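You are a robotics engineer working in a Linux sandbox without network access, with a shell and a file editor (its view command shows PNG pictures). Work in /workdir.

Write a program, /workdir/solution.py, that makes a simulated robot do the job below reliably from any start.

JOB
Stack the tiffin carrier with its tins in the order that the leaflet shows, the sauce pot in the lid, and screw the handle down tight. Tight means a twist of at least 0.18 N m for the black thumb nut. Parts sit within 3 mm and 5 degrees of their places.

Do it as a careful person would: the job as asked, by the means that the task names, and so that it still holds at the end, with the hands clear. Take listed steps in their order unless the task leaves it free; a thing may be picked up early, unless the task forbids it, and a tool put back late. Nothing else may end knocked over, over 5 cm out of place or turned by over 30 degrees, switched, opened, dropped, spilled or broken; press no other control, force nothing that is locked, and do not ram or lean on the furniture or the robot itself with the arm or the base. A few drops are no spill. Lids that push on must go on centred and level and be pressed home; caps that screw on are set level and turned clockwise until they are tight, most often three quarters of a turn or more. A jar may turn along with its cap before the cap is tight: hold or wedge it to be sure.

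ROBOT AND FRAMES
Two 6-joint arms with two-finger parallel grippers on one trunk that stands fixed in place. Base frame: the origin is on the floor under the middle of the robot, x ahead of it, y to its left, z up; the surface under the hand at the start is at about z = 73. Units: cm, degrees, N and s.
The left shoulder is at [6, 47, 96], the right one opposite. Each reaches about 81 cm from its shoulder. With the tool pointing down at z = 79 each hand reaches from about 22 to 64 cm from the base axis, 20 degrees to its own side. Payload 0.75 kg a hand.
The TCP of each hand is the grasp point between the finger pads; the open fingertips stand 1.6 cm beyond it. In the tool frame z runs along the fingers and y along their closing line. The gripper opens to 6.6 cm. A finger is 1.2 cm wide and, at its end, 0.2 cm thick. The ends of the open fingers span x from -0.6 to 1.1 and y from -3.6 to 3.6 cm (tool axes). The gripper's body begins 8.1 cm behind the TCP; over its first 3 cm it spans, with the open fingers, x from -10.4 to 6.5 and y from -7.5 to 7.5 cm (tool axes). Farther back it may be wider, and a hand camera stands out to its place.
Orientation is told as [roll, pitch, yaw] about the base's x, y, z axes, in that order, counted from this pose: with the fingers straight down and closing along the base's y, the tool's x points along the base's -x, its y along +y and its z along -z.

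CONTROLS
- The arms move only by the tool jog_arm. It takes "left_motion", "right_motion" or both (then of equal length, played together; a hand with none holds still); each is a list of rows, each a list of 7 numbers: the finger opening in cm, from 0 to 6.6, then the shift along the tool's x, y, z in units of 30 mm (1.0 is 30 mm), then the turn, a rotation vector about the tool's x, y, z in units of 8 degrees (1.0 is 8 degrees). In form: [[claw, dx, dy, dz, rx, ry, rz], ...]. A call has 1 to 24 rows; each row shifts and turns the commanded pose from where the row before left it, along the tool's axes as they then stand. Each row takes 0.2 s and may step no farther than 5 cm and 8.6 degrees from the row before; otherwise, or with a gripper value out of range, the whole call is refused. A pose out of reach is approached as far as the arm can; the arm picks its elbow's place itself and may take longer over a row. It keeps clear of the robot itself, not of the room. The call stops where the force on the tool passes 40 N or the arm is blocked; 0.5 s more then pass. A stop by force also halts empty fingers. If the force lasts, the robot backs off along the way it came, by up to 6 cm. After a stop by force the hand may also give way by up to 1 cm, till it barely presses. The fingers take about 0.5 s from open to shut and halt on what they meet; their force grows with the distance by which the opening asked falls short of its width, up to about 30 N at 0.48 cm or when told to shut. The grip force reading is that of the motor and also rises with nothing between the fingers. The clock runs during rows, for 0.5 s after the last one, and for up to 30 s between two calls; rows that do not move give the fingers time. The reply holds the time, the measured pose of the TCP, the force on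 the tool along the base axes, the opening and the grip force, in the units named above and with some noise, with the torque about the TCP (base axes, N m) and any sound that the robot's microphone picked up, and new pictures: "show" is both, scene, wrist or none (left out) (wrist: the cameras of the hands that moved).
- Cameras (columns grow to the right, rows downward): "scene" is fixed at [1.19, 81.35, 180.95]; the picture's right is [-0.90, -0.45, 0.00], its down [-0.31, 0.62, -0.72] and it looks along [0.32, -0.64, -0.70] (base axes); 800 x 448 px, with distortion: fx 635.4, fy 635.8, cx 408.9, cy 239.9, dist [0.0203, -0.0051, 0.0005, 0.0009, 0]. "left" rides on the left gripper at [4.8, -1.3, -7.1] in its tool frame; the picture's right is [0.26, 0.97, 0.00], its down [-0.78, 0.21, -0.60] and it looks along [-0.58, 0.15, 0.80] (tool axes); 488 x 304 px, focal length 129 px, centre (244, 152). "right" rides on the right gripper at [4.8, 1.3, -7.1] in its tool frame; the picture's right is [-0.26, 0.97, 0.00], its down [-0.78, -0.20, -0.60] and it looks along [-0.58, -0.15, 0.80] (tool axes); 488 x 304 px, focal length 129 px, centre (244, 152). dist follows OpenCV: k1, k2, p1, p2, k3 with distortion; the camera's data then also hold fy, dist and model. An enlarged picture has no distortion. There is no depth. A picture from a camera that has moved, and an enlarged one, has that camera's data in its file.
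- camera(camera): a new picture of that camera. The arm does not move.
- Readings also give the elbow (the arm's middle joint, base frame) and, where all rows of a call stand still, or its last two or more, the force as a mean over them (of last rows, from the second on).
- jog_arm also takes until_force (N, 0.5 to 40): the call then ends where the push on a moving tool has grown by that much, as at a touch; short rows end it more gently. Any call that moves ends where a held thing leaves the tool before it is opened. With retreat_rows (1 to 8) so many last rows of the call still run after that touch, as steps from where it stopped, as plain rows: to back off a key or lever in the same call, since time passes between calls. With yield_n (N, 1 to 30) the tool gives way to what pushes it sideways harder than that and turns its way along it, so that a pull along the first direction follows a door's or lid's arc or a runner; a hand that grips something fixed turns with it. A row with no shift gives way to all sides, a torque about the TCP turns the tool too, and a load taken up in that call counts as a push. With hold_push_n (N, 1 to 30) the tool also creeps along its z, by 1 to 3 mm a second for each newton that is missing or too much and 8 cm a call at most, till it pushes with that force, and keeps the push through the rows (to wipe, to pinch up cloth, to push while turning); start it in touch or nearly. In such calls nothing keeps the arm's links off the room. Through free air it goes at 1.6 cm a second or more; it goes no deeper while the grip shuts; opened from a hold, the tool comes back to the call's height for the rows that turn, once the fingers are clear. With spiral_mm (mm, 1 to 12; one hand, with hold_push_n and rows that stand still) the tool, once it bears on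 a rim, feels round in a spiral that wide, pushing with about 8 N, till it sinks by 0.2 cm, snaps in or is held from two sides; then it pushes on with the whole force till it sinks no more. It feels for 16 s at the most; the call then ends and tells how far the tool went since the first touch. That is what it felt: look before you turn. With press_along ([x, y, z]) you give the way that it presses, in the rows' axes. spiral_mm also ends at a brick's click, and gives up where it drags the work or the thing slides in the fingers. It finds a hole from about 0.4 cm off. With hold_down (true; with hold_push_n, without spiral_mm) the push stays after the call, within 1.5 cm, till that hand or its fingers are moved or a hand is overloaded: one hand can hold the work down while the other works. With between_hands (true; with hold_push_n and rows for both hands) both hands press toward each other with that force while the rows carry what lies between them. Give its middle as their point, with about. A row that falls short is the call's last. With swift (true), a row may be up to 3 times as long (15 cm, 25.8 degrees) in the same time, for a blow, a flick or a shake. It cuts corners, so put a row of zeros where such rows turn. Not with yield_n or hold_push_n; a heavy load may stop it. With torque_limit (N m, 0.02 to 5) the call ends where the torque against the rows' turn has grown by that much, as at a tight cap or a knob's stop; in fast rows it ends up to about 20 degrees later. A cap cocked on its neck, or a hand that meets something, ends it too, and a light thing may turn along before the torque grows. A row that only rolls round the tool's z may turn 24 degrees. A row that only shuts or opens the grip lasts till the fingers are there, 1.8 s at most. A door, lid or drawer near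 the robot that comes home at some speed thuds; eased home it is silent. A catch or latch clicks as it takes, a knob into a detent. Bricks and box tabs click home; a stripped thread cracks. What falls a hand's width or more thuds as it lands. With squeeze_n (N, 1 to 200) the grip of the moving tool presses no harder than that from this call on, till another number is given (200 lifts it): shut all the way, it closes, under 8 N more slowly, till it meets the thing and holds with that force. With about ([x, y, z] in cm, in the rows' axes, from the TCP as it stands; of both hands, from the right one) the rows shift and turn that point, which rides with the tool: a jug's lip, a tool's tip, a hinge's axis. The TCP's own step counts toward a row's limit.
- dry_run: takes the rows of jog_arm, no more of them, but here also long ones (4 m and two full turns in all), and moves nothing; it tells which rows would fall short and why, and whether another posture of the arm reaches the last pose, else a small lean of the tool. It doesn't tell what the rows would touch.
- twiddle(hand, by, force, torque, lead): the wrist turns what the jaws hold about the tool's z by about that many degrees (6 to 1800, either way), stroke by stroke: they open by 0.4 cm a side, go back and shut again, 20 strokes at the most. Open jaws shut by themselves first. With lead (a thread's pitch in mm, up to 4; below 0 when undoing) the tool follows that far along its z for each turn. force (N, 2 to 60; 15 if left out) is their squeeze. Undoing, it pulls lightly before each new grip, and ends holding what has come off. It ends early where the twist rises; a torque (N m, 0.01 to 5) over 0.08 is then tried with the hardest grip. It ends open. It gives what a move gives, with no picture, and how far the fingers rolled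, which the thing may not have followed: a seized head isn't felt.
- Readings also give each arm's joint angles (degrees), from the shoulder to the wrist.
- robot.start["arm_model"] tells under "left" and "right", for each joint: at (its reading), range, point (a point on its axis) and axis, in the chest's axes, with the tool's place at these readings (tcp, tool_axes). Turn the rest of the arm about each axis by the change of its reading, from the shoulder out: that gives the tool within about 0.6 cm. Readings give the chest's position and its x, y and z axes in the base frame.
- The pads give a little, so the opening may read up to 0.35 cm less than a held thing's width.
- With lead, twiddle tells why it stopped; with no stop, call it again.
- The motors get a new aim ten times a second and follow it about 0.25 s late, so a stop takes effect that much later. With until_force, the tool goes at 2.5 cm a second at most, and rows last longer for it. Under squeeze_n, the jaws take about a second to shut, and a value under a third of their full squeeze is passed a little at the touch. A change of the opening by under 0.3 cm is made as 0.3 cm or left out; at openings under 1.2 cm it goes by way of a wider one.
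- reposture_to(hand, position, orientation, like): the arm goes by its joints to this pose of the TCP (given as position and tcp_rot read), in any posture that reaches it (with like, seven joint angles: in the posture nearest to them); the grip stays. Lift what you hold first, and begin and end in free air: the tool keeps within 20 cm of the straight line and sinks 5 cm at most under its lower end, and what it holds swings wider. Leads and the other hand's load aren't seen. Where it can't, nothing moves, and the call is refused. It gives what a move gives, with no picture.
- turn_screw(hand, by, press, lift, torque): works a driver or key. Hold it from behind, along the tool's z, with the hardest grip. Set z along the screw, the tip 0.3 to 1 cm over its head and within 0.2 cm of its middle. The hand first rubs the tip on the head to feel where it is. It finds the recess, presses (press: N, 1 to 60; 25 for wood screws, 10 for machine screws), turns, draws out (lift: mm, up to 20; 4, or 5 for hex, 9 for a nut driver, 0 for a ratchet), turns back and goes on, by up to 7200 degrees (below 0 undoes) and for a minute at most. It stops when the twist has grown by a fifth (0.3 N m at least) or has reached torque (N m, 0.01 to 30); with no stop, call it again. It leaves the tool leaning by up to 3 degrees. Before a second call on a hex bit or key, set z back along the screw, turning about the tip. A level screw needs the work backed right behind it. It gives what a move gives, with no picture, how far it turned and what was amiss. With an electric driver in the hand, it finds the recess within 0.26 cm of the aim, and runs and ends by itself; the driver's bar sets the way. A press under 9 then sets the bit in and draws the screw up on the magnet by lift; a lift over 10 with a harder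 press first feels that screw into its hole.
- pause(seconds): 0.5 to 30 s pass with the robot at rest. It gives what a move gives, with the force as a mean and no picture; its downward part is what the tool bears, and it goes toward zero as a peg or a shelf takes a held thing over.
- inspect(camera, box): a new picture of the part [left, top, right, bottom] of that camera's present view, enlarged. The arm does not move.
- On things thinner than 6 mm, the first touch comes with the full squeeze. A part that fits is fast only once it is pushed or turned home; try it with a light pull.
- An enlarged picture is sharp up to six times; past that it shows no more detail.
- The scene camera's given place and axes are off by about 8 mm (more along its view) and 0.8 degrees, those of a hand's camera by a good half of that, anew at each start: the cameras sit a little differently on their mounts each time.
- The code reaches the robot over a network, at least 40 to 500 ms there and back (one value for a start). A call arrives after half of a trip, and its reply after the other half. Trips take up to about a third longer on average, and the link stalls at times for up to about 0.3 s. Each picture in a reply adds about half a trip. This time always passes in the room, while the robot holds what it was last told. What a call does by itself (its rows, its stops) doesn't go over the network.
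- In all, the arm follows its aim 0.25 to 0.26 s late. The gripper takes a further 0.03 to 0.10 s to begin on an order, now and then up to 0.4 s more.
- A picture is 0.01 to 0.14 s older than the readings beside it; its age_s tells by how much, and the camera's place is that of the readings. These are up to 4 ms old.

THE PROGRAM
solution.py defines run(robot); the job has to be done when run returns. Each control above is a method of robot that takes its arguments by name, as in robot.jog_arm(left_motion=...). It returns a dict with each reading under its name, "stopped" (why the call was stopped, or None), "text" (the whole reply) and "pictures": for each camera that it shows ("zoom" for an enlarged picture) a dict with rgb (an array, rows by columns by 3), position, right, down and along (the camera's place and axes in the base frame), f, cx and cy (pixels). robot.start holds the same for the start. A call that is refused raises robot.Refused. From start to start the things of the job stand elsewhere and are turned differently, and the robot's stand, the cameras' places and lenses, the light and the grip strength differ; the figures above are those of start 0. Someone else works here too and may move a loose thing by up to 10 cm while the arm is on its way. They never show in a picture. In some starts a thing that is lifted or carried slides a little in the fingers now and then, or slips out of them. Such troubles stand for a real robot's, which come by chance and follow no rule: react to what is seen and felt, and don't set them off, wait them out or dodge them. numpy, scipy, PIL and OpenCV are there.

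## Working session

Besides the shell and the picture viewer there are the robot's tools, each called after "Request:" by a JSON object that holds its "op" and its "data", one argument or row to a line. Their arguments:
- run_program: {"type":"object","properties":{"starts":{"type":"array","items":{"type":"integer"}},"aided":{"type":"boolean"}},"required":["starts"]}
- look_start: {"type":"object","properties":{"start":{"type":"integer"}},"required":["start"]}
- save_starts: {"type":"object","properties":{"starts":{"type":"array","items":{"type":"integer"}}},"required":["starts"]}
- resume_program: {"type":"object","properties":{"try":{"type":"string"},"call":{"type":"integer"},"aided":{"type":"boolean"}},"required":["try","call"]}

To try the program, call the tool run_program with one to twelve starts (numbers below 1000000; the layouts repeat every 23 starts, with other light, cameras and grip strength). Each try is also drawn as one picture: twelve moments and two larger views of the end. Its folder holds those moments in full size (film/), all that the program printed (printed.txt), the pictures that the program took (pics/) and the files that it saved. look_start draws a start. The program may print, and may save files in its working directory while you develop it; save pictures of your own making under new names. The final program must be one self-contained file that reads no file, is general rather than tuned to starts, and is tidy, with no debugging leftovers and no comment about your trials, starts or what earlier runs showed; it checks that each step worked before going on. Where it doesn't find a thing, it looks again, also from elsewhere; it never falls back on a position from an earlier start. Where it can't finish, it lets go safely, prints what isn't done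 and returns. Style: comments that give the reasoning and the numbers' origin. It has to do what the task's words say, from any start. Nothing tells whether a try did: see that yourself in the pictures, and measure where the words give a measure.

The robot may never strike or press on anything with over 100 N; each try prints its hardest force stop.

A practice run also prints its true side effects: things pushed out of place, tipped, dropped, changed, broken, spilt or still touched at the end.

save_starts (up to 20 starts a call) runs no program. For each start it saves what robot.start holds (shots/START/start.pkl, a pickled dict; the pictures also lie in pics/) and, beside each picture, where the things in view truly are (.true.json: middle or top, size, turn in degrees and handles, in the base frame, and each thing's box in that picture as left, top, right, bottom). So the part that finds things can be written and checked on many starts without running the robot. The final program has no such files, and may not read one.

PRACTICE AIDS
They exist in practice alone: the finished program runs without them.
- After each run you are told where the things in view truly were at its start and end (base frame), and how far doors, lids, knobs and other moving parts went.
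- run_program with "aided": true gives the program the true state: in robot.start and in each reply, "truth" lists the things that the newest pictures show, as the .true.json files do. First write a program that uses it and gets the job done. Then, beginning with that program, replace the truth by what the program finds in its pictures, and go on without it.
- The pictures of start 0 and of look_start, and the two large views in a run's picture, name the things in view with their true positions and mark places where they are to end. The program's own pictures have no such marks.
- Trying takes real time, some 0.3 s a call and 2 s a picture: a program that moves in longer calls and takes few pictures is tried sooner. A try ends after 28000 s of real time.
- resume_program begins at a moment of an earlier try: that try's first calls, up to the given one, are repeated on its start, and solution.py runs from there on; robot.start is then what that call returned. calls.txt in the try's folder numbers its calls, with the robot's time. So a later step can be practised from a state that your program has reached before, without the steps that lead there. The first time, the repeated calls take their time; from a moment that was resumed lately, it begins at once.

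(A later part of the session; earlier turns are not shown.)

View /workdir/pics/m1.png

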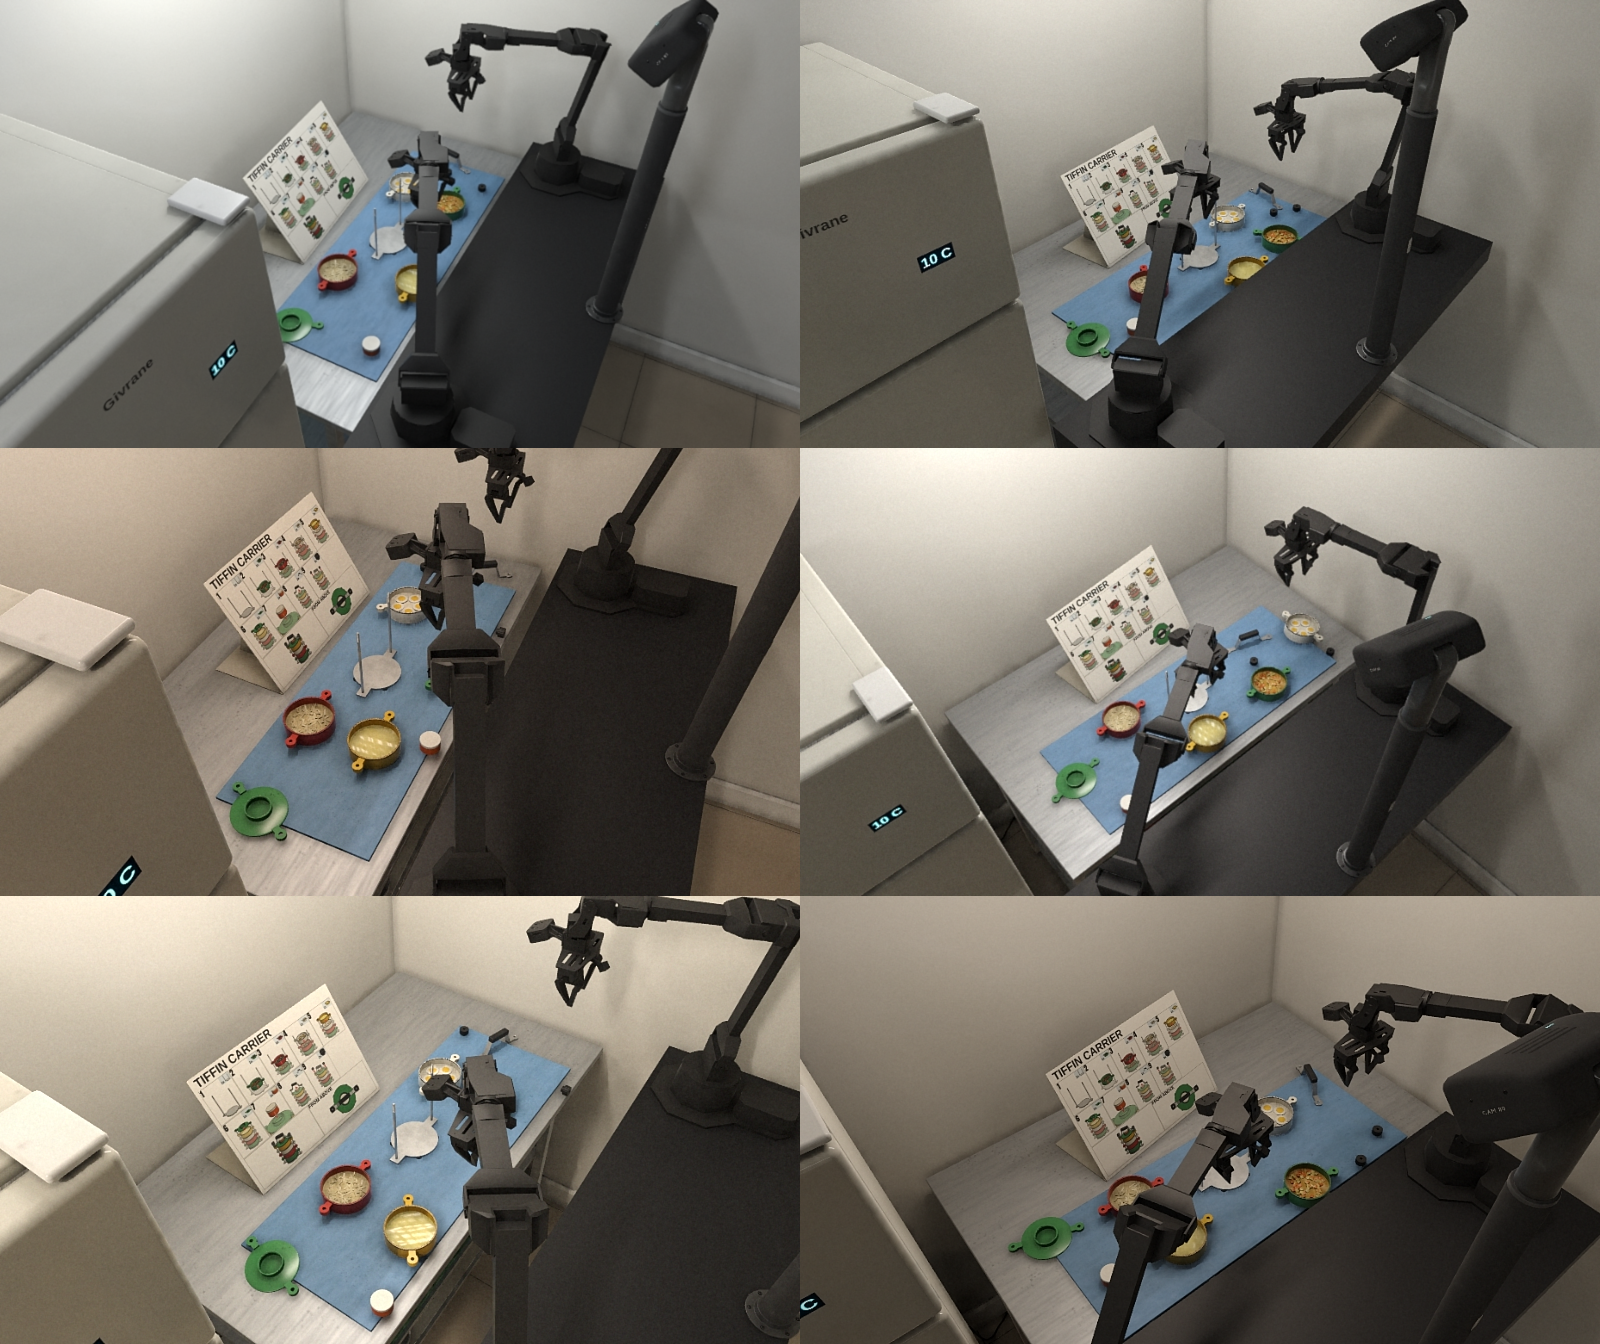

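View /workdir/pics/m2.png

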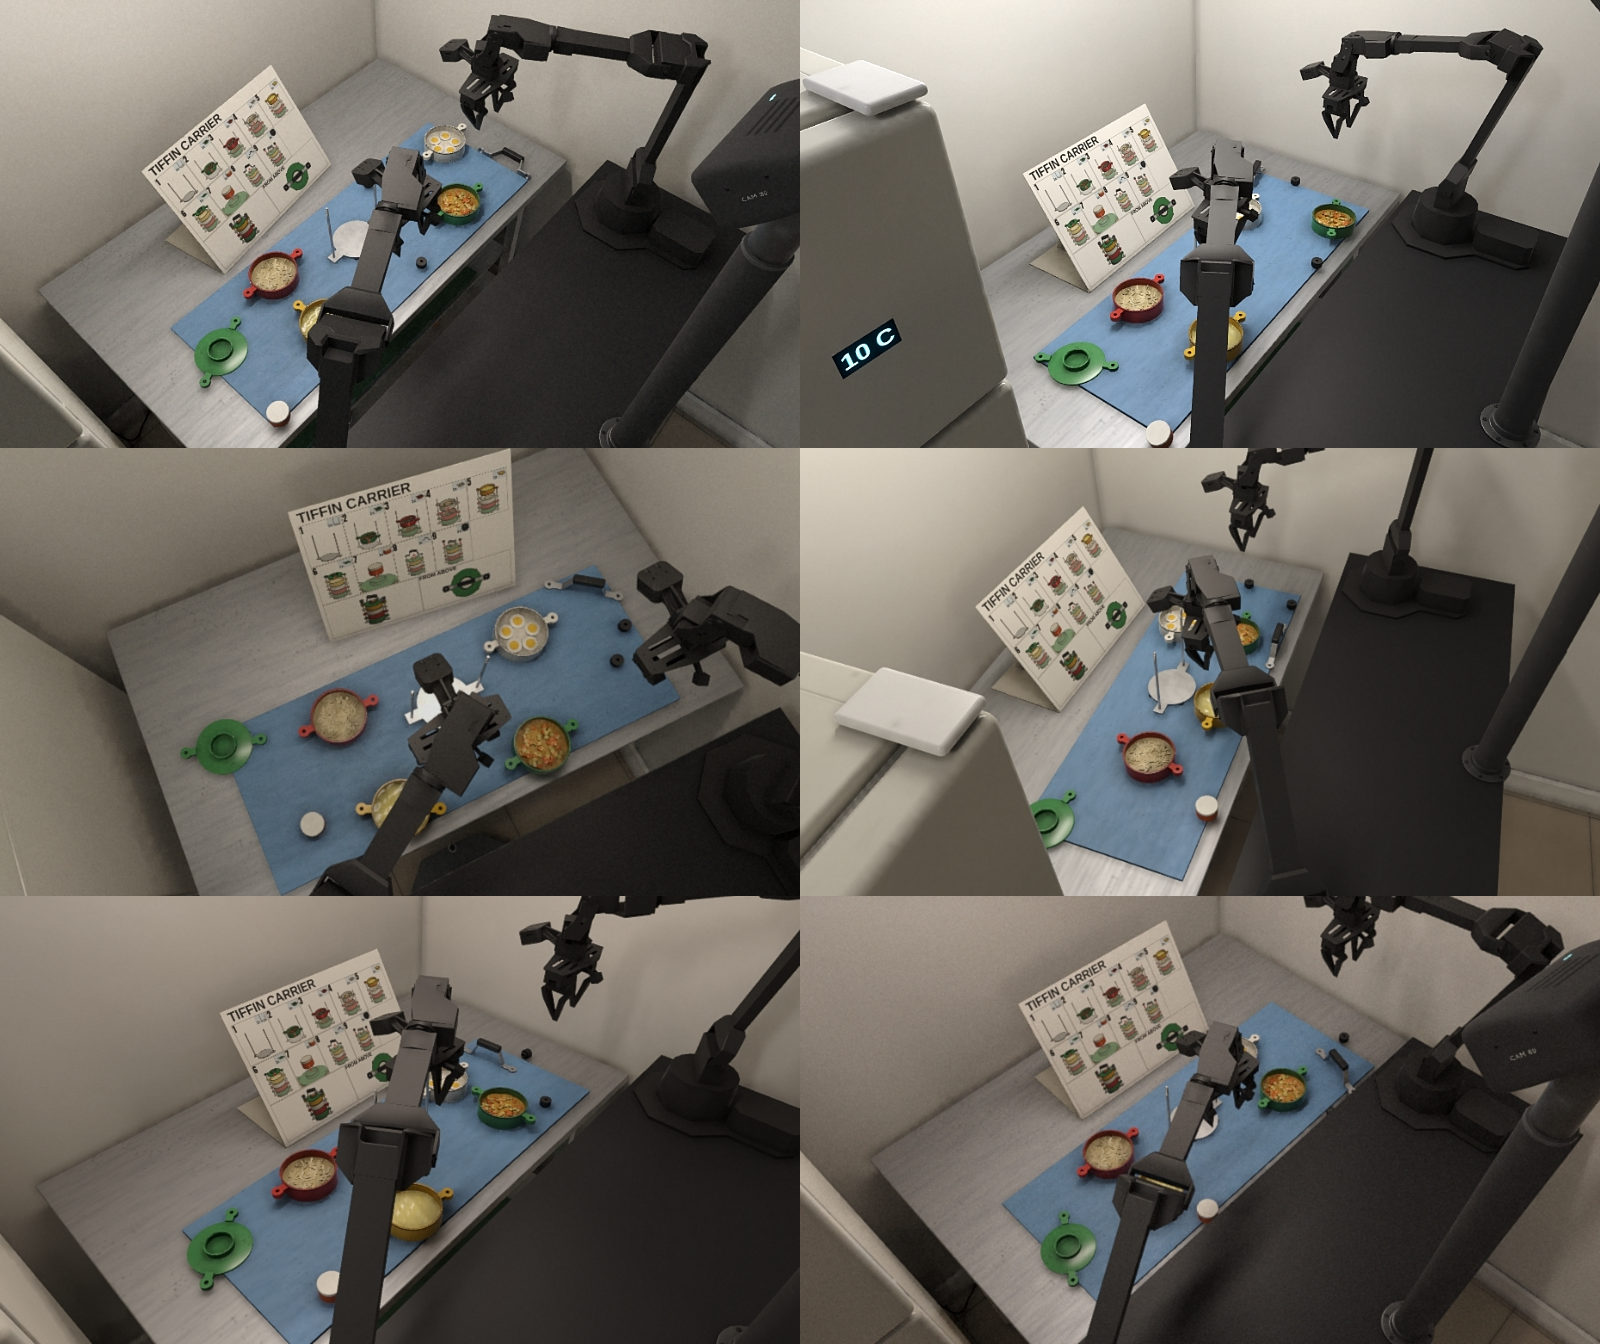

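View /workdir/pics/m3.png

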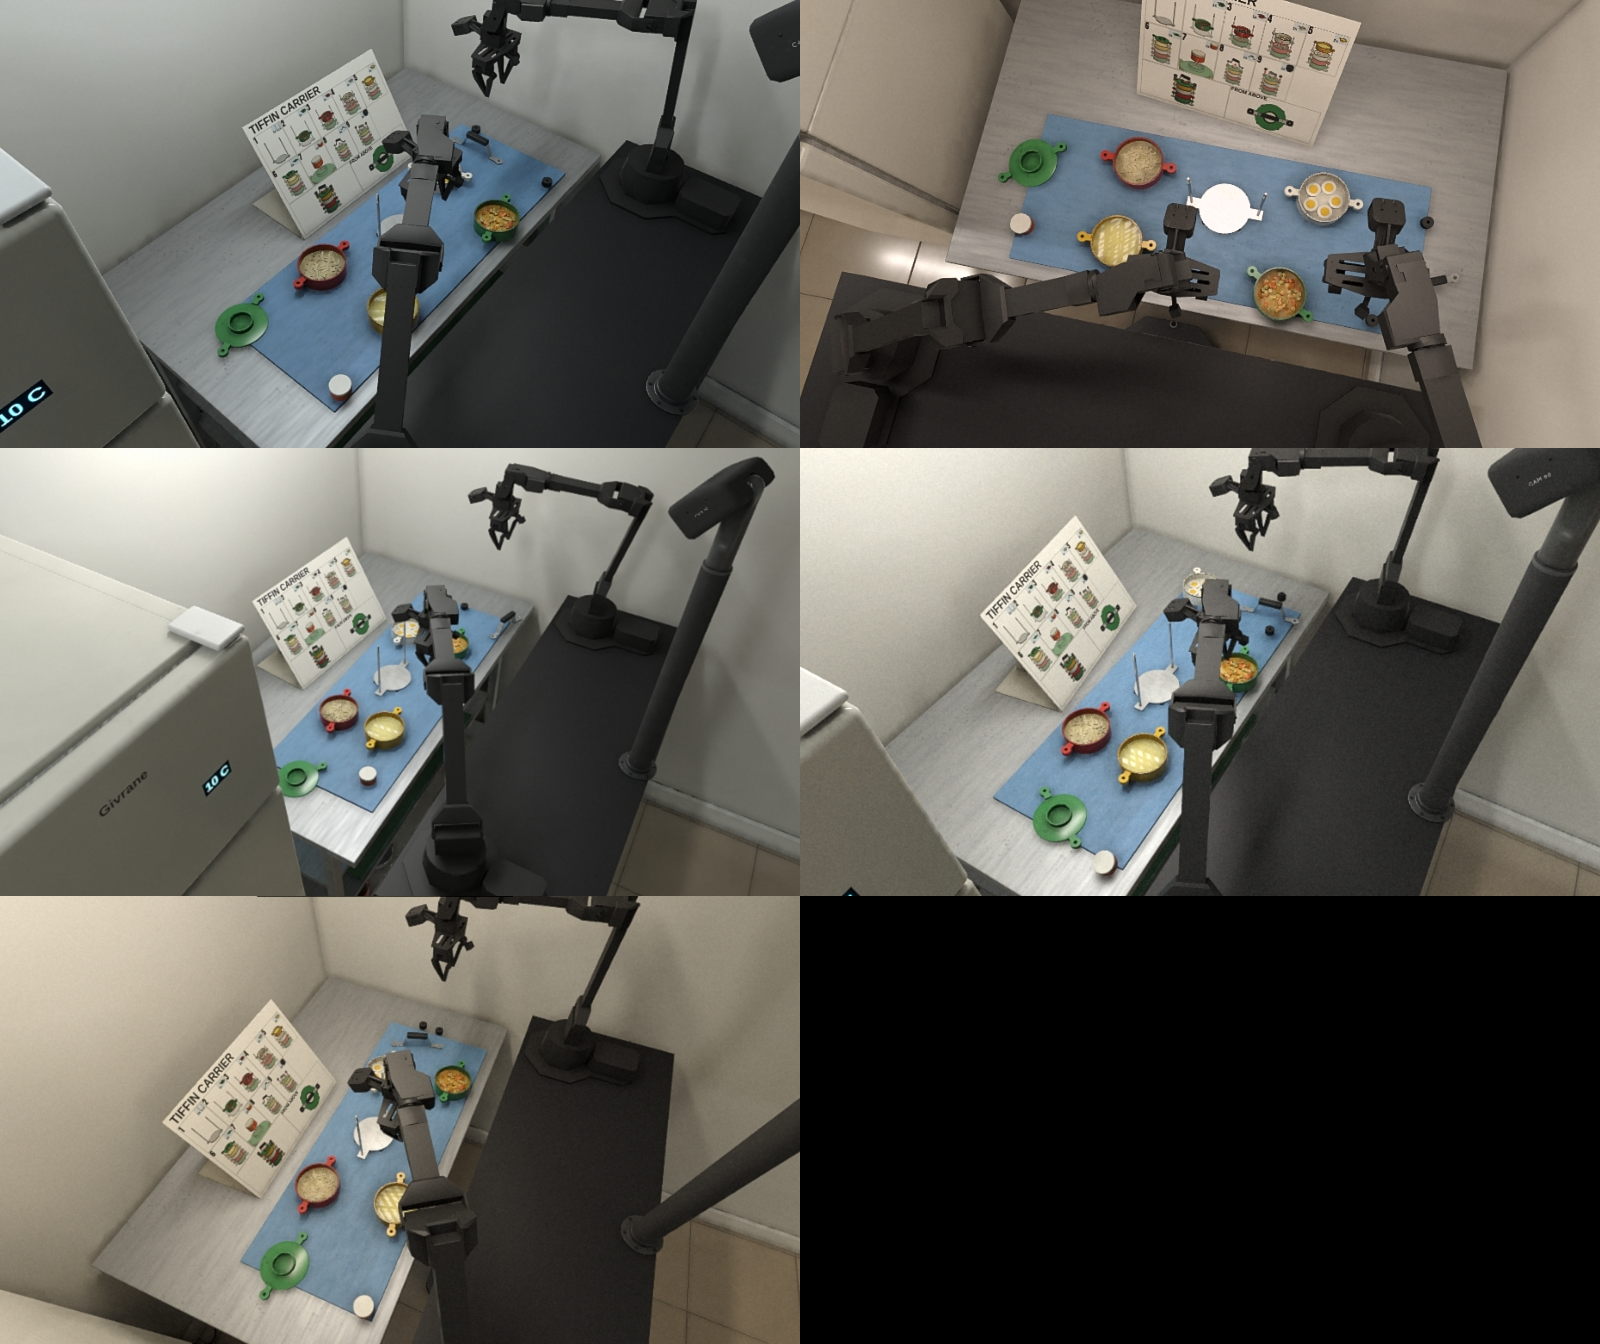

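```bash
cd /workdir; cat > solution.py <<'E'
import numpy as np
def run(robot):
    print([k for k in robot.start])
    print(dir(robot))
    for box in ([320,0,450,73],[440,0,580,78],[320,35,450,108],[440,35,580,113],[330,80,450,148],[440,80,560,148],[370,170,490,270],[470,155,590,240],[570,160,690,280],[130,160,250,250],[510,235,630,340]):
        r=robot.inspect(camera='scene',box=box)
        z=r['pictures']['zoom']; print(r['time'] if 'time' in r else None, z['rgb'].shape,{k:v for k,v in z.items() if k!='rgb'})
    r=robot.inspect(camera='right',box=[200,100,300,160])
    z=r['pictures']['zoom']; print(r, z['rgb'].shape)
    r=robot.inspect(camera='left',box=[0,0,488,304])
    z=r['pictures']['zoom']; print(z['rgb'].shape,{k:v for k,v in z.items() if k!='rgb'})
    r=robot.inspect(camera='left',box=[150,50,350,250])
    z=r['pictures']['zoom']; print(z['rgb'].shape,{k:v for k,v in z.items() if k!='rgb'})
E
```

```text
(no output)
```

Request:
{"op": "run_program", "data": {
  "starts": [4],
  "aided": true
}}

```text
start 4: the program ran to its end; ended at 3 s after 14 calls; force stops 0; side effects: none; picture: runs/003_start4/film.png
truly, at the start (base frame, cm): green enamel tin middle [35.6, -33.2, 75.6], turned 169.0 degrees; red enamel tin middle [53.5, 14.2, 75.6], turned -90.0 degrees; white enamel tin middle [53.5, -26.8, 75.6], turned -90.0 degrees; yellow enamel tin middle [32.5, 11.8, 75.6], turned 81.0 degrees; carrier lid middle [50.0, 38.1, 74.5], turned -153.0 degrees; orange sauce pot middle [26.4, 31.9, 74.9], turned 139.0 degrees; carrier handle middle [51.0, -42.8, 76.4], turned 0.0 degrees; black thumb nut middle [42.4, -47.5, 74.8], turned 29.0 degrees; black thumb nut middle [53.8, -52.0, 74.0], turned -15.0 degrees; carrier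 frame middle [47.5, -6.3, 83.0], turned -90.0 degrees; blue prep board middle [44.5, -6.3, 73.4], turned -90.0 degrees
truly, at the end (base frame, cm): green enamel tin middle [35.6, -33.2, 75.6], turned 169.0 degrees; red enamel tin middle [53.5, 14.2, 75.6], turned -90.0 degrees; white enamel tin middle [53.5, -26.8, 75.6], turned -90.0 degrees; yellow enamel tin middle [32.5, 11.8, 75.6], turned 81.0 degrees; carrier lid middle [50.0, 38.1, 74.5], turned -153.0 degrees; orange sauce pot middle [26.4, 31.9, 74.9], turned 139.0 degrees; carrier handle middle [51.0, -42.8, 76.4], turned 0.0 degrees; black thumb nut middle [42.4, -47.5, 74.8], turned 29.0 degrees; black thumb nut middle [53.8, -52.0, 74.0], turned -15.0 degrees; carrier frame middle [47.5, -6.3, 83.0], turned -90.0 degrees; blue prep board middle [44.5, -6.3, 73.4], turned -90.0 degrees
.1]}, {'name': 'carrier handle', 'centre': [51.0, -42.8, 76.4], 'size': [17.0, 2.2, 5.2], 'yaw': 0.0, 'tilt': 0, 'foot_top_z': [73.8, 79.0]}, {'name': 'black thumb nut', 'centre': [42.4, -47.5, 74.8], 'size': [2.6, 2.6, 2.0], 'yaw': 29.0, 'tilt': 0, 'foot_top_z': [73.8, 75.8]}, {'name': 'black thumb nut', 'centre': [53.8, -52.0, 74.0], 'size': [2.6, 2.6, 2.0], 'yaw': -15.0, 'tilt': 0, 'foot_top_z': [73.0, 75.0]}, {'name': 'carrier frame', 'centre': [47.5, -6.3, 83.0], 'size': [17.0, 11.2, 18.5], 'yaw': -90.0, 'tilt': 0, 'foot_top_z': [73.8, 92.3]}, {'name': 'blue prep board', 'centre': [44.5, -6.3, 73.4], 'size': [88.0, 34.0, 0.8], 'yaw': -90.0, 'tilt': 0, 'foot_top_z': [73.0, 73.8]}], 'pictures': {'zoom': {'position': array([ 32.51, -45.48, 114.75]), 'right': array([ 0.2573,  0.9663, -0.0061]), 'down': array([ 0.7833, -0.2048,  0.5869]), 'along': array([ 0.566 , -0.1558, -0.8096]), 'f': 630.5, 'cx': 214.7, 'cy': 259.4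, 'age_s': 0.025, 'rgb': array([[[112, 115, 110],
        [117, 120, 115],
        [117, 120, 116],
        ...,
        [ 88, 119, 140],
        [ 88, 118, 142],
        [ 88, 118, 141]],

       [[115, 119, 114],
        [117, 119, 114],
        [116, 119, 115],
        ...,
        [ 88, 120, 141],
        [ 89, 120, 142],
        [ 87, 118, 142]],

       [[115, 118, 112],
        [116, 118, 112],
        [115, 118, 113],
        ...,
        [ 88, 118, 140],
        [ 90, 120, 143],
        [ 89, 120, 143]],

       ...,

       [[136, 137, 128],
        [136, 136, 128],
        [135, 135, 127],
        ...,
        [ 32,  32,  30],
        [ 31,  31,  29],
        [ 30,  30,  28]],

       [[135, 135, 127],
        [135, 136, 128],
        [136, 136, 127],
        ...,
        [ 32,  32,  30],
        [ 31,  32,  30],
        [ 30,  31,  28]],

       [[136, 136, 128],
        [134, 136, 128],
        [135, 136, 127],
        ...,
        [ 32,  32,  30],
        [ 31,  32,  30],
        [ 32,  33,  30]]], shape=(304, 488, 3), dtype=uint8)}}} (304, 488, 3)
(304, 488, 3) {'position': array([ 24.02,  -0.98, 110.62]), 'right': array([-0.2511,  0.9678,  0.0175]), 'down': array([0.7805, 0.1917, 0.595 ]), 'along': array([ 0.5725,  0.1631, -0.8035]), 'f': 129.2, 'cx': 244.0, 'cy': 152.0, 'age_s': 0.023}
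(304, 488, 3) {'position': array([ 24.02,  -0.98, 110.62]), 'right': array([-0.2511,  0.9678,  0.0175]), 'down': array([0.7805, 0.1918, 0.5951]), 'along': array([ 0.5725,  0.1631, -0.8035]), 'f': 196.4, 'cx': 234.9, 'cy': 155.0, 'age_s': 0.02}
```

```bash
cd /workdir; ls -R runs/003_start4; cut -c1-400 runs/003_start4/printed.txt | head -16; cat runs/003_start4/calls.txt; python3 -c "
from PIL import Image
import glob
f=sorted(glob.glob('runs/003_start4/pics/*zoom*.png'))
im=Image.new('RGB',(1600,448*3))
for i in range(6): im.paste(Image.open(f[i]),((i%2)*800,(i//2)*448))
im.save('pics/a.png')
im=Image.new('RGB',(1600,448*3))
for i in range(6): im.paste(Image.open(f[i+6]),((i%2)*800,(i//2)*448))
im.save('pics/b.png')
"
```

```text
runs/003_start4:
calls.txt
film
film.png
pics
printed.txt
solution.py

runs/003_start4/film:
00_0s.png
01_0s.png
02_0s.png
03_0s.png
04_0s.png
05_0s.png
06_3s.png
07_3s.png
08_3s.png
09_3s.png
10_3s.png
11_3s.png

runs/003_start4/pics:
000_left.json
000_left.png
000_right.json
000_right.png
000_scene.json
000_scene.png
001_zoom.json
001_zoom.png
002_zoom.json
002_zoom.png
003_zoom.json
003_zoom.png
004_zoom.json
004_zoom.png
005_zoom.json
005_zoom.png
006_zoom.json
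006_zoom.png
007_zoom.json
007_zoom.png
008_zoom.json
008_zoom.png
009_zoom.json
009_zoom.png
010_zoom.json
010_zoom.png
011_zoom.json
011_zoom.png
012_zoom.json
012_zoom.png
013_zoom.json
013_zoom.png
014_zoom.json
014_zoom.png
['stopped', 'text', 'time', 'left_position', 'left_tcp_rot', 'left_ft_force', 'left_ft_torque', 'left_finger_gap', 'left_grip_force', 'left_joint angles', 'left_elbow', 'right_position', 'right_tcp_rot', 'right_ft_force', 'right_ft_torque', 'right_finger_gap', 'right_grip_force', 'right_joint angles', 'right_elbow', 'chest position', 'chest axes', 'truth', 'pictures', 'arm_model']
['Refused', '__class__', '__delattr__', '__dict__', '__dir__', '__doc__', '__eq__', '__firstlineno__', '__format__', '__ge__', '__getattr__', '__getattribute__', '__getstate__', '__gt__', '__hash__', '__init__', '__init_subclass__', '__le__', '__lt__', '__module__', '__ne__', '__new__', '__reduce__', '__reduce_ex__', '__repr__', '__setattr__', '__sizeof__', '__static_attributes__', '__str__', '__s
None (448, 800, 3) {'position': array([  3.3 ,  -9.52, 184.71]), 'right': array([ 0.0561, -0.9984,  0.    ]), 'down': array([-0.9384, -0.0527, -0.3414]), 'along': array([ 0.3409,  0.0192, -0.9399]), 'f': 3916.4, 'cx': 547.3, 'cy': 1474.5, 'age_s': 0.051}
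None (448, 800, 3) {'position': array([  3.3 ,  -9.52, 184.71]), 'right': array([ 0.0561, -0.9984,  0.    ]), 'down': array([-0.9384, -0.0527, -0.3414]), 'along': array([ 0.3409,  0.0192, -0.9399]), 'f': 3641.6, 'cx': -177.3, 'cy': 1372.0, 'age_s': 0.048}
None (448, 800, 3) {'position': array([  3.3 ,  -9.52, 184.71]), 'right': array([ 0.0561, -0.9984,  0.    ]), 'down': array([-0.9384, -0.0527, -0.3414]), 'along': array([ 0.3409,  0.0192, -0.9399]), 'f': 3911.2, 'cx': 547.2, 'cy': 1258.4, 'age_s': 0.022}
None (448, 800, 3) {'position': array([  3.3 ,  -9.52, 184.71]), 'right': array([ 0.0561, -0.9984,  0.    ]), 'down': array([-0.9384, -0.0527, -0.3414]), 'along': array([ 0.3409,  0.0192, -0.9399]), 'f': 3641.6, 'cx': -177.9, 'cy': 1172.3, 'age_s': 0.019}
None (448, 800, 3) {'position': array([  3.3 ,  -9.52, 184.71]), 'right': array([ 0.0561, -0.9984,  0.    ]), 'down': array([-0.9384, -0.0527, -0.3414]), 'along': array([ 0.3409,  0.0192, -0.9399]), 'f': 4194.8, 'cx': 524.6, 'cy': 1054.1, 'age_s': 0.049}
None (448, 800, 3) {'position': array([  3.3 ,  -9.52, 184.71]), 'right': array([ 0.0561, -0.9984,  0.    ]), 'down': array([-0.9384, -0.0527, -0.3414]), 'along': array([ 0.3409,  0.0192, -0.9399]), 'f': 4194.8, 'cx': -200.1, 'cy': 1053.6, 'age_s': 0.023}
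None (448, 800, 3) {'position': array([  3.3 ,  -9.52, 184.71]), 'right': array([ 0.0561, -0.9984,  0.    ]), 'down': array([-0.9384, -0.0527, -0.3414]), 'along': array([ 0.3409,  0.0192, -0.9399]), 'f': 2849.4, 'cx': 305.5, 'cy': 313.1, 'age_s': 0.044}
None (448, 800, 3) {'position': array([  3.3 ,  -9.52, 184.71]), 'right': array([ 0.0561, -0.9984,  0.    ]), 'down': array([-0.9384, -0.0527, -0.3414]), 'along': array([ 0.3409,  0.0192, -0.9399]), 'f': 3354.2, 'cx': -238.1, 'cy': 447.4, 'age_s': 0.051}
None (448, 800, 3) {'position': array([  3.3 ,  -9.52, 184.71]), 'right': array([ 0.0561, -0.9984,  0.    ]), 'down': array([-0.9384, -0.0527, -0.3414]), 'along': array([ 0.3409,  0.0192, -0.9399]), 'f': 2379.0, 'cx': -424.6, 'cy': 298.4, 'age_s': 0.048}
None (448, 800, 3) {'position': array([  3.3 ,  -9.52, 184.71]), 'right': array([ 0.0561, -0.9984,  0.    ]), 'down': array([-0.9384, -0.0527, -0.3414]), 'along': array([ 0.3409,  0.0192, -0.9399]), 'f': 3168.2, 'cx': 1489.5, 'cy': 397.8, 'age_s': 0.022}
None (448, 800, 3) {'position': array([  3.3 ,  -9.52, 184.71]), 'right': array([ 0.0561, -0.9984,  0.    ]), 'down': array([-0.9384, -0.0527, -0.3414]), 'along': array([ 0.3409,  0.0192, -0.9399]), 'f': 2716.3, 'cx': -286.8, 'cy': 20.9, 'age_s': 0.042}
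{'stopped': None, 'text': '4.88 times; it has an f, cx and cy of its own', '4.88 times; it has an f, cx and cy of its own': '', 'truth': [{'name': 'green enamel tin', 'centre': [35.6, -33.2, 75.6], 'size': [17.0, 11.0, 3.6], 'yaw': 169.0, 'tilt': 0, 'foot_top_z': [73.8, 77.4]}, {'name': 'red enamel tin', 'centre': [53.5, 14.2, 75.6], 'size': [17.0, 11.0, 3.6], 'yaw': -90.0, 'tilt': 0, 'foot_top_z'
        [117, 120, 115],
        [117, 120, 116],
1 0.1 s inspect
2 0.3 s inspect
3 0.6 s inspect
4 0.8 s inspect
5 1.0 s inspect
6 1.3 s inspect
7 1.5 s inspect
8 1.7 s inspect
9 2.0 s inspect
10 2.2 s inspect
11 2.4 s inspect
12 2.7 s inspect
13 2.9 s inspect
14 3.1 s inspect
```

View /workdir/pics/a.png

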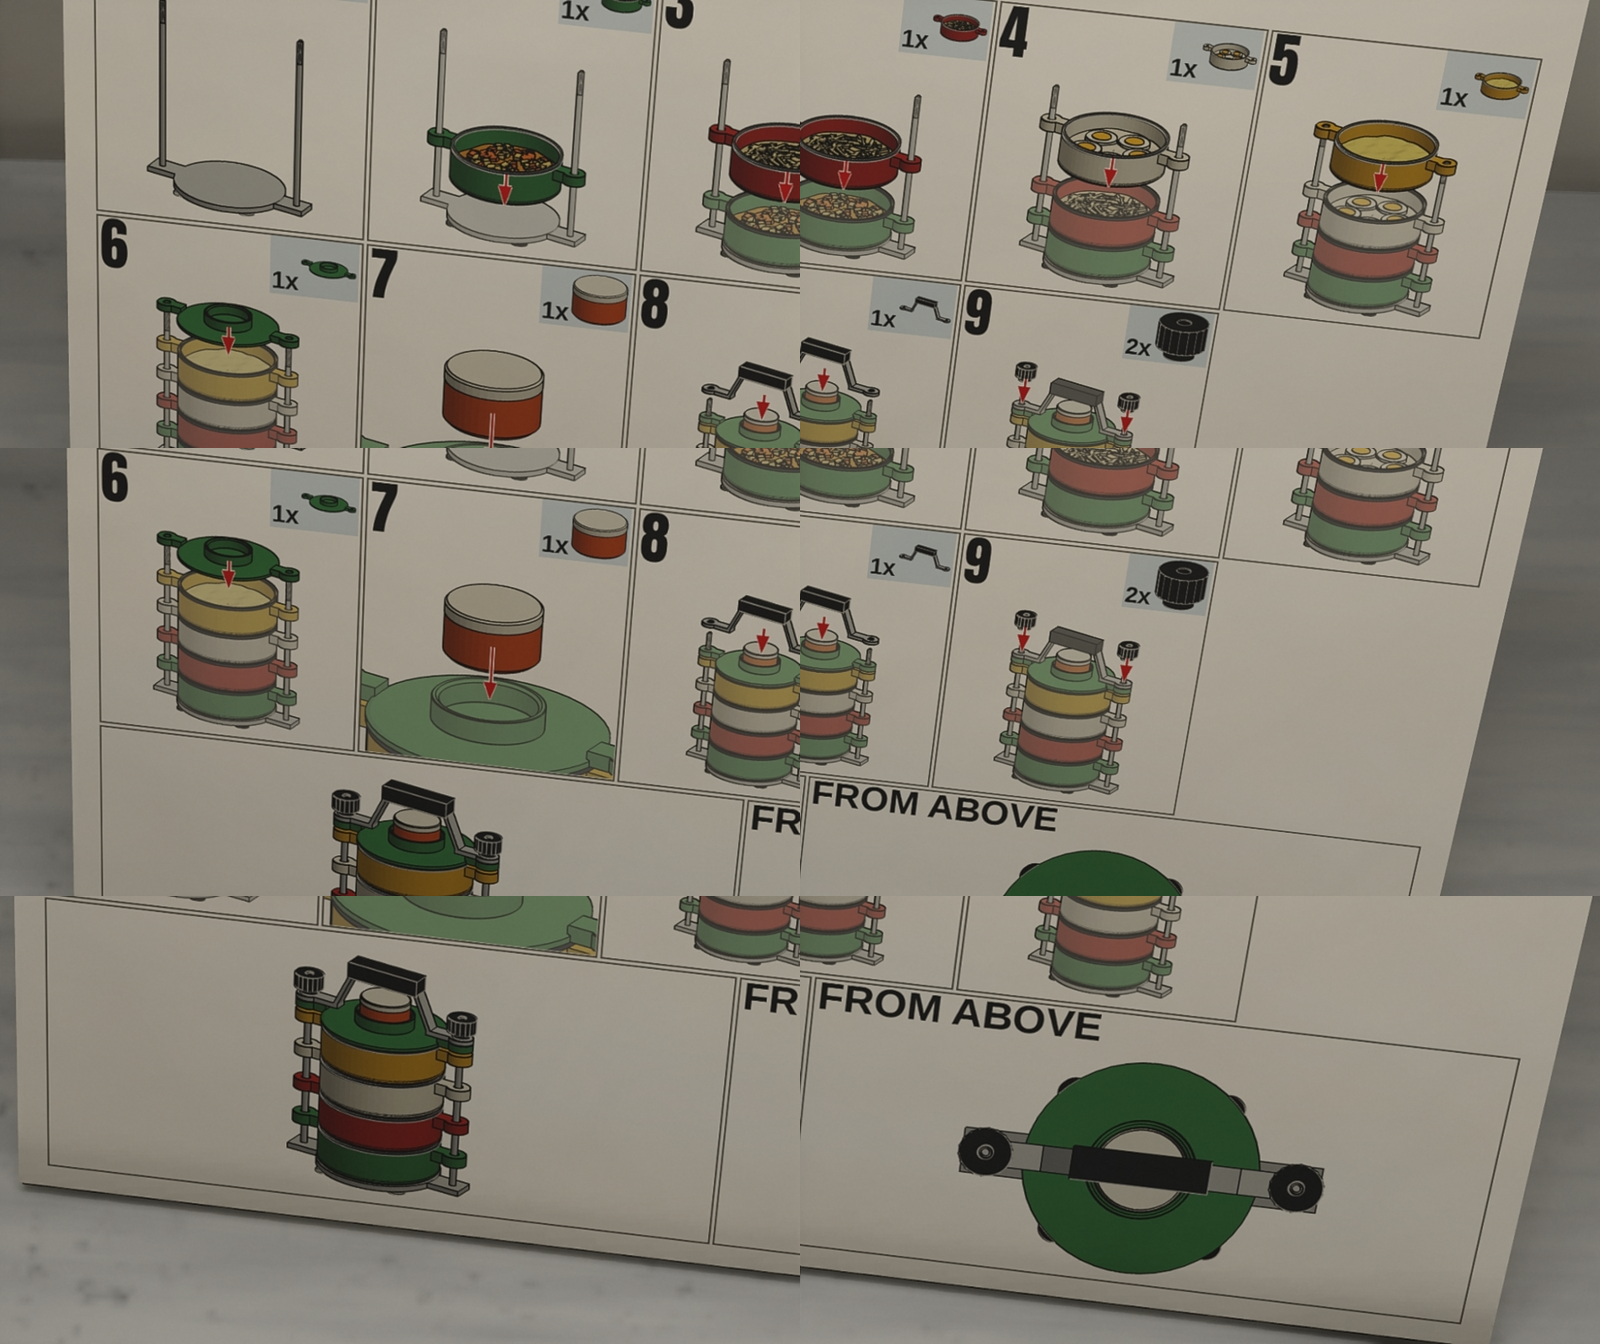

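View /workdir/pics/b.png

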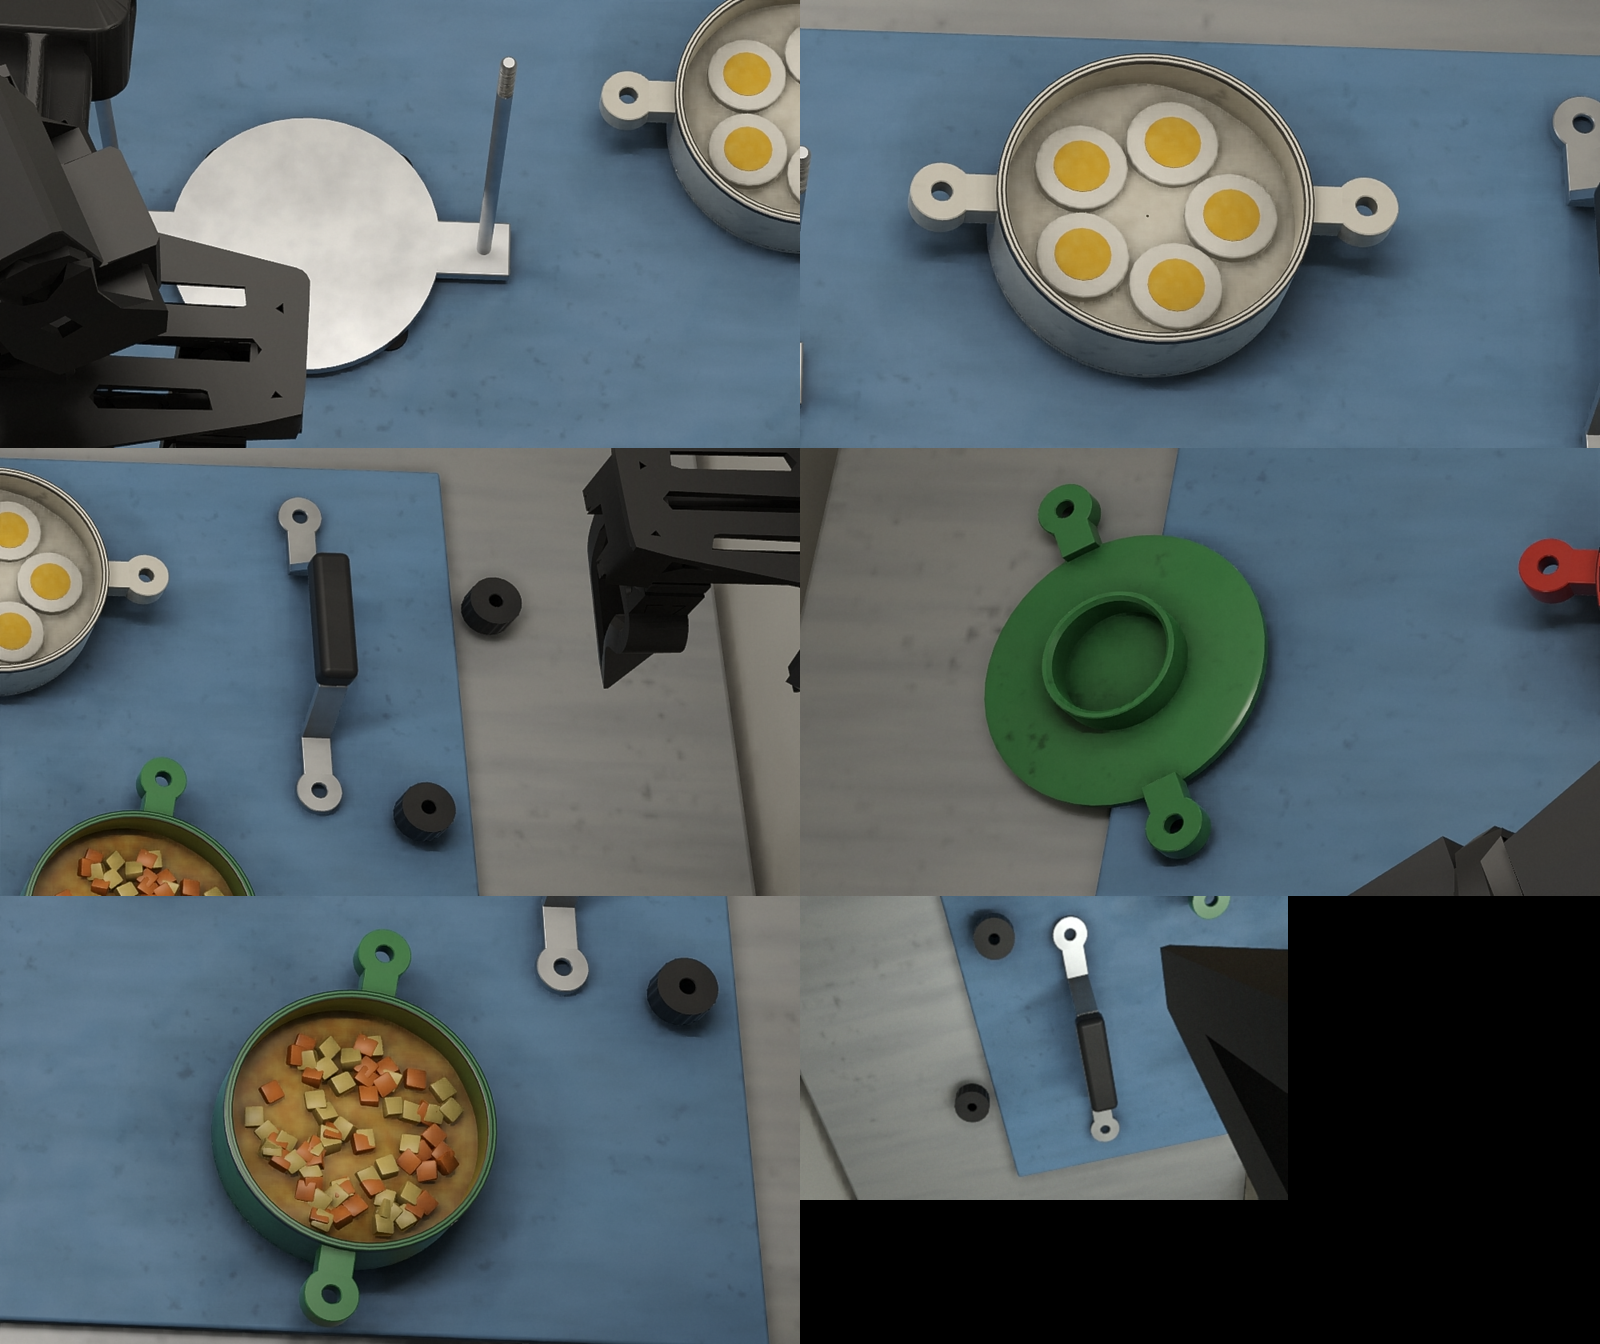

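View /workdir/runs/003_start4/film.png

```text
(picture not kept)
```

```bash
mkdir -p /workdir/dev; cd /workdir; cat > dev/kin.py <<'E'
import numpy as np
from scipy.spatial.transform import Rotation as Rot
R0=np.diag([-1.,1.,-1.])
def rv(v): return Rot.from_rotvec(v).as_matrix()
def rpy(r): return Rot.from_euler('xyz',r,degrees=True).as_matrix()@R0
def pose(R,p):
    T=np.eye(4);T[:3,:3]=R;T[:3,3]=p;return T
def read_pose(r,h): return pose(rpy(r[h+'_tcp_rot']),r[h+'_position'])
def rows_to(A,B,claw,step=2.0,turn=6.0,nmin=1):
    d=B[:3,3]-A[:3,3]; w=Rot.from_matrix(A[:3,:3].T@B[:3,:3]).as_rotvec()
    n=max(nmin,int(np.ceil(np.linalg.norm(d)/step)),int(np.ceil(np.degrees(np.linalg.norm(w))/turn)))
    rows=[]
    for i in range(n):
        R=A[:3,:3]@rv(w*i/n)
        rows.append([claw]+list(map(float,R.T@d/n/3))+list(map(float,np.degrees(w)/n/8)))
    return rows
E
cat dev/kin.py > solution.py; cat >> solution.py <<'E'
import os,time
def run(robot):
    print(os.getcwd(), os.path.exists('/workdir/dev/kin.py'))
    h='right'
    def show(tag,r): print(tag,r['time'],r[h+'_position'],r[h+'_tcp_rot'],r[h+'_ft_force'],r[h+'_ft_torque'],r[h+'_joint angles'],r[h+'_finger_gap'],r[h+'_grip_force'],r['stopped'])
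    def jog(rows,**k):
        for i in range(0,len(rows),24): r=robot.jog_arm(**{h+'_motion':rows[i:i+24]},**k)
        return r
    show('start',robot.start)
    Z=[6.6,0,0,0,0,0,0]
    for i in range(3):
        r=jog([Z]);show('zero',r)
    print(r['text'])
    A=read_pose(r,h); B=pose(R0,[45,-25,98])
    r=jog(rows_to(A,B,6.6));show('go',r);print(r['text'])
    for i in range(3):
        r=jog([Z]);show('zero',r)
    r=robot.pause(seconds=2);show('pause',r)
    for ax in (1,2,3):
        for sg in (1,-1):
            for i in range(10):
                row=list(Z);row[ax]=sg*0.1/3
                r=jog([row]);show('ax%d %+d'%(ax,sg),r)
    for sg in (1,-1):
        for i in range(8):
            row=list(Z);row[6]=sg*0.5/8
            r=jog([row]);show('rz %+d'%(sg),r)
    r=robot.dry_run(right_motion=[[6.6,-5,6,1,0,0,0]]);print(r)
    for c in (4,2,1,0.5,0,6.6):
        r=jog([[c]+Z[1:]]*3,show='wrist');show('claw %g'%c,r)
E
```

```text
(no output)
```

Request:
{"op": "run_program", "data": {
  "starts": [4]
}}

```text
start 4: the program ran to its end; ended at 86 s after 91 calls; force stops 0; side effects: none; picture: runs/004_start4/film.png
truly, at the start (base frame, cm): green enamel tin middle [35.6, -33.2, 75.6], turned 169.0 degrees; red enamel tin middle [53.5, 14.2, 75.6], turned -90.0 degrees; white enamel tin middle [53.5, -26.8, 75.6], turned -90.0 degrees; yellow enamel tin middle [32.5, 11.8, 75.6], turned 81.0 degrees; carrier lid middle [50.0, 38.1, 74.5], turned -153.0 degrees; orange sauce pot middle [26.4, 31.9, 74.9], turned 139.0 degrees; carrier handle middle [51.0, -42.8, 76.4], turned 0.0 degrees; black thumb nut middle [42.4, -47.5, 74.8], turned 29.0 degrees; black thumb nut middle [53.8, -52.0, 74.0], turned -15.0 degrees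; carrier frame middle [47.5, -6.3, 83.0], turned -90.0 degrees; blue prep board middle [44.5, -6.3, 73.4], turned -90.0 degrees
truly, at the end (base frame, cm): green enamel tin middle [35.6, -33.2, 75.6], turned 169.0 degrees; red enamel tin middle [53.5, 14.2, 75.6], turned -90.0 degrees; white enamel tin middle [53.5, -26.8, 75.6], turned -90.0 degrees; yellow enamel tin middle [32.5, 11.8, 75.6], turned 81.0 degrees; carrier lid middle [50.0, 38.1, 74.5], turned -153.0 degrees; orange sauce pot middle [26.4, 31.9, 74.9], turned 139.0 degrees; carrier handle middle [51.0, -42.8, 76.4], turned 0.0 degrees; black thumb nut middle [42.4, -47.5, 74.8], turned 29.0 degrees; black thumb nut middle [53.8, -52.0, 74.0], turned -15.0 degrees; carrier frame middle [47.5, -6.3, 83.0], turned -90.0 degrees; blue prep board middle [44.5, -6.3, 73.4], turned -90.0 degrees; tiffin leaflet middle [76.4, -12.0, 86.3], turned -96.0 degrees
5.0, 97.46] [-0.6, 0.4, -3.3] [3.2, 2.1, 0.6] [-0.08, 0.06, 0.02] [29.6, 19.1, 0.0, 80.5, -0.3, 81.1, 32.9] 6.59 0.1 None
rz -1 70.4 [45.01, -25.0, 97.47] [-0.6, 0.4, -3.4] [5.4, 2.9, -0.1] [-0.1, 0.1, 0.0] [29.6, 19.1, 0.0, 80.5, -0.3, 81.1, 33.0] 6.59 0.1 None
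rz -1 71.2 [45.03, -25.04, 97.43] [-0.8, 0.3, -3.2] [2.8, 1.6, -1.3] [0.07, 0.02, -0.03] [29.6, 19.1, 0.0, 80.5, -0.5, 81.1, 32.8] 6.59 0.0 None
rz -1 72.1 [44.9, -24.98, 97.46] [-0.6, 0.6, -2.6] [-1.0, -0.3, -1.5] [0.06, -0.12, 0.04] [29.6, 19.1, 0.0, 80.5, -0.2, 81.4, 32.2] 6.59 0.2 None
rz -1 73.0 [44.92, -25.03, 97.48] [-0.8, 0.6, -2.2] [-2.3, -1.0, -1.0] [0.13, -0.1, -0.01] [29.6, 19.0, 0.0, 80.5, -0.3, 81.4, 31.8] 6.59 0.1 None
rz -1 73.8 [44.91, -25.01, 97.5] [-0.7, 0.6, -1.7] [-0.9, -0.2, -1.3] [-0.05, -0.01, 0.01] [29.6, 19.0, 0.0, 80.5, -0.2, 81.4, 31.2] 6.59 0.1 None
rz -1 74.7 [44.92, -25.07, 97.52] [-0.8, 0.6, -1.1] [-2.0, -0.1, -2.8] [-0.02, -0.03, 0.04] [29.6, 19.0, 0.0, 80.4, -0.3, 81.5, 30.6] 6.59 0.1 None
rz -1 75.5 [44.94, -25.07, 97.53] [-0.8, 0.6, -0.6] [-1.8, -1.7, -1.5] [0.08, -0.02, 0.0] [29.6, 19.0, 0.0, 80.4, -0.4, 81.5, 30.2] 6.59 0.1 None
rz -1 76.4 [44.95, -25.05, 97.55] [-0.7, 0.5, 0.0] [-0.4, -0.8, -0.4] [-0.12, 0.1, -0.01] [29.6, 19.0, 0.0, 80.4, -0.3, 81.5, 29.6] 6.59 0.0 None
{'stopped': None, 'text': 'right hand would fall short: row 1 (row 1: the arm is stretched; short by 10.7 cm and 0.0 degrees; no clear posture reaches the last pose from here)', 'right hand would fall short': 'row 1 (row 1: the arm is stretched; short by 10.7 cm and 0.0 degrees; no clear posture reaches the last pose from here)', 'pictures': {}}
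claw 4 78.0 [44.97, -25.01, 97.54] [-0.6, 0.5, 0.0] [2.3, 1.7, 0.1] [-0.11, 0.09, 0.02] [29.5, 19.0, 0.0, 80.4, -0.2, 81.3, 29.5] 4.0 0.1 None
claw 2 79.5 [45.0, -25.05, 97.55] [-0.7, 0.4, 0.1] [1.2, 0.7, -0.4] [0.03, 0.05, 0.01] [29.5, 19.0, 0.0, 80.4, -0.4, 81.3, 29.5] 2.0 0.0 None
claw 1 81.1 [45.01, -25.02, 97.56] [-0.6, 0.3, 0.1] [2.3, 1.3, 1.0] [-0.09, 0.08, -0.02] [29.5, 19.0, 0.0, 80.4, -0.3, 81.2, 29.5] 1.0 0.1 None
claw 0.5 82.6 [44.91, -25.1, 97.63] [-0.7, 0.6, 0.1] [-3.4, -2.3, -1.1] [0.1, -0.12, 0.0] [29.5, 19.0, 0.0, 80.4, -0.3, 81.6, 29.5] 0.52 0.1 None
claw 0 84.3 [44.97, -25.03, 97.64] [-0.6, 0.5, 0.1] [0.9, 0.5, 0.6] [-0.13, 0.09, 0.0] [29.5, 19.0, 0.0, 80.3, -0.2, 81.4, 29.4] 0.0 25.3 None
claw 6.6 86.1 [45.04, -25.09, 97.65] [-0.7, 0.3, 0.1] [1.7, 0.2, -0.4] [-0.01, 0.11, 0.0] [29.5, 18.9, 0.0, 80.3, -0.5, 81.4, 29.4] 6.59 0.1 None
```

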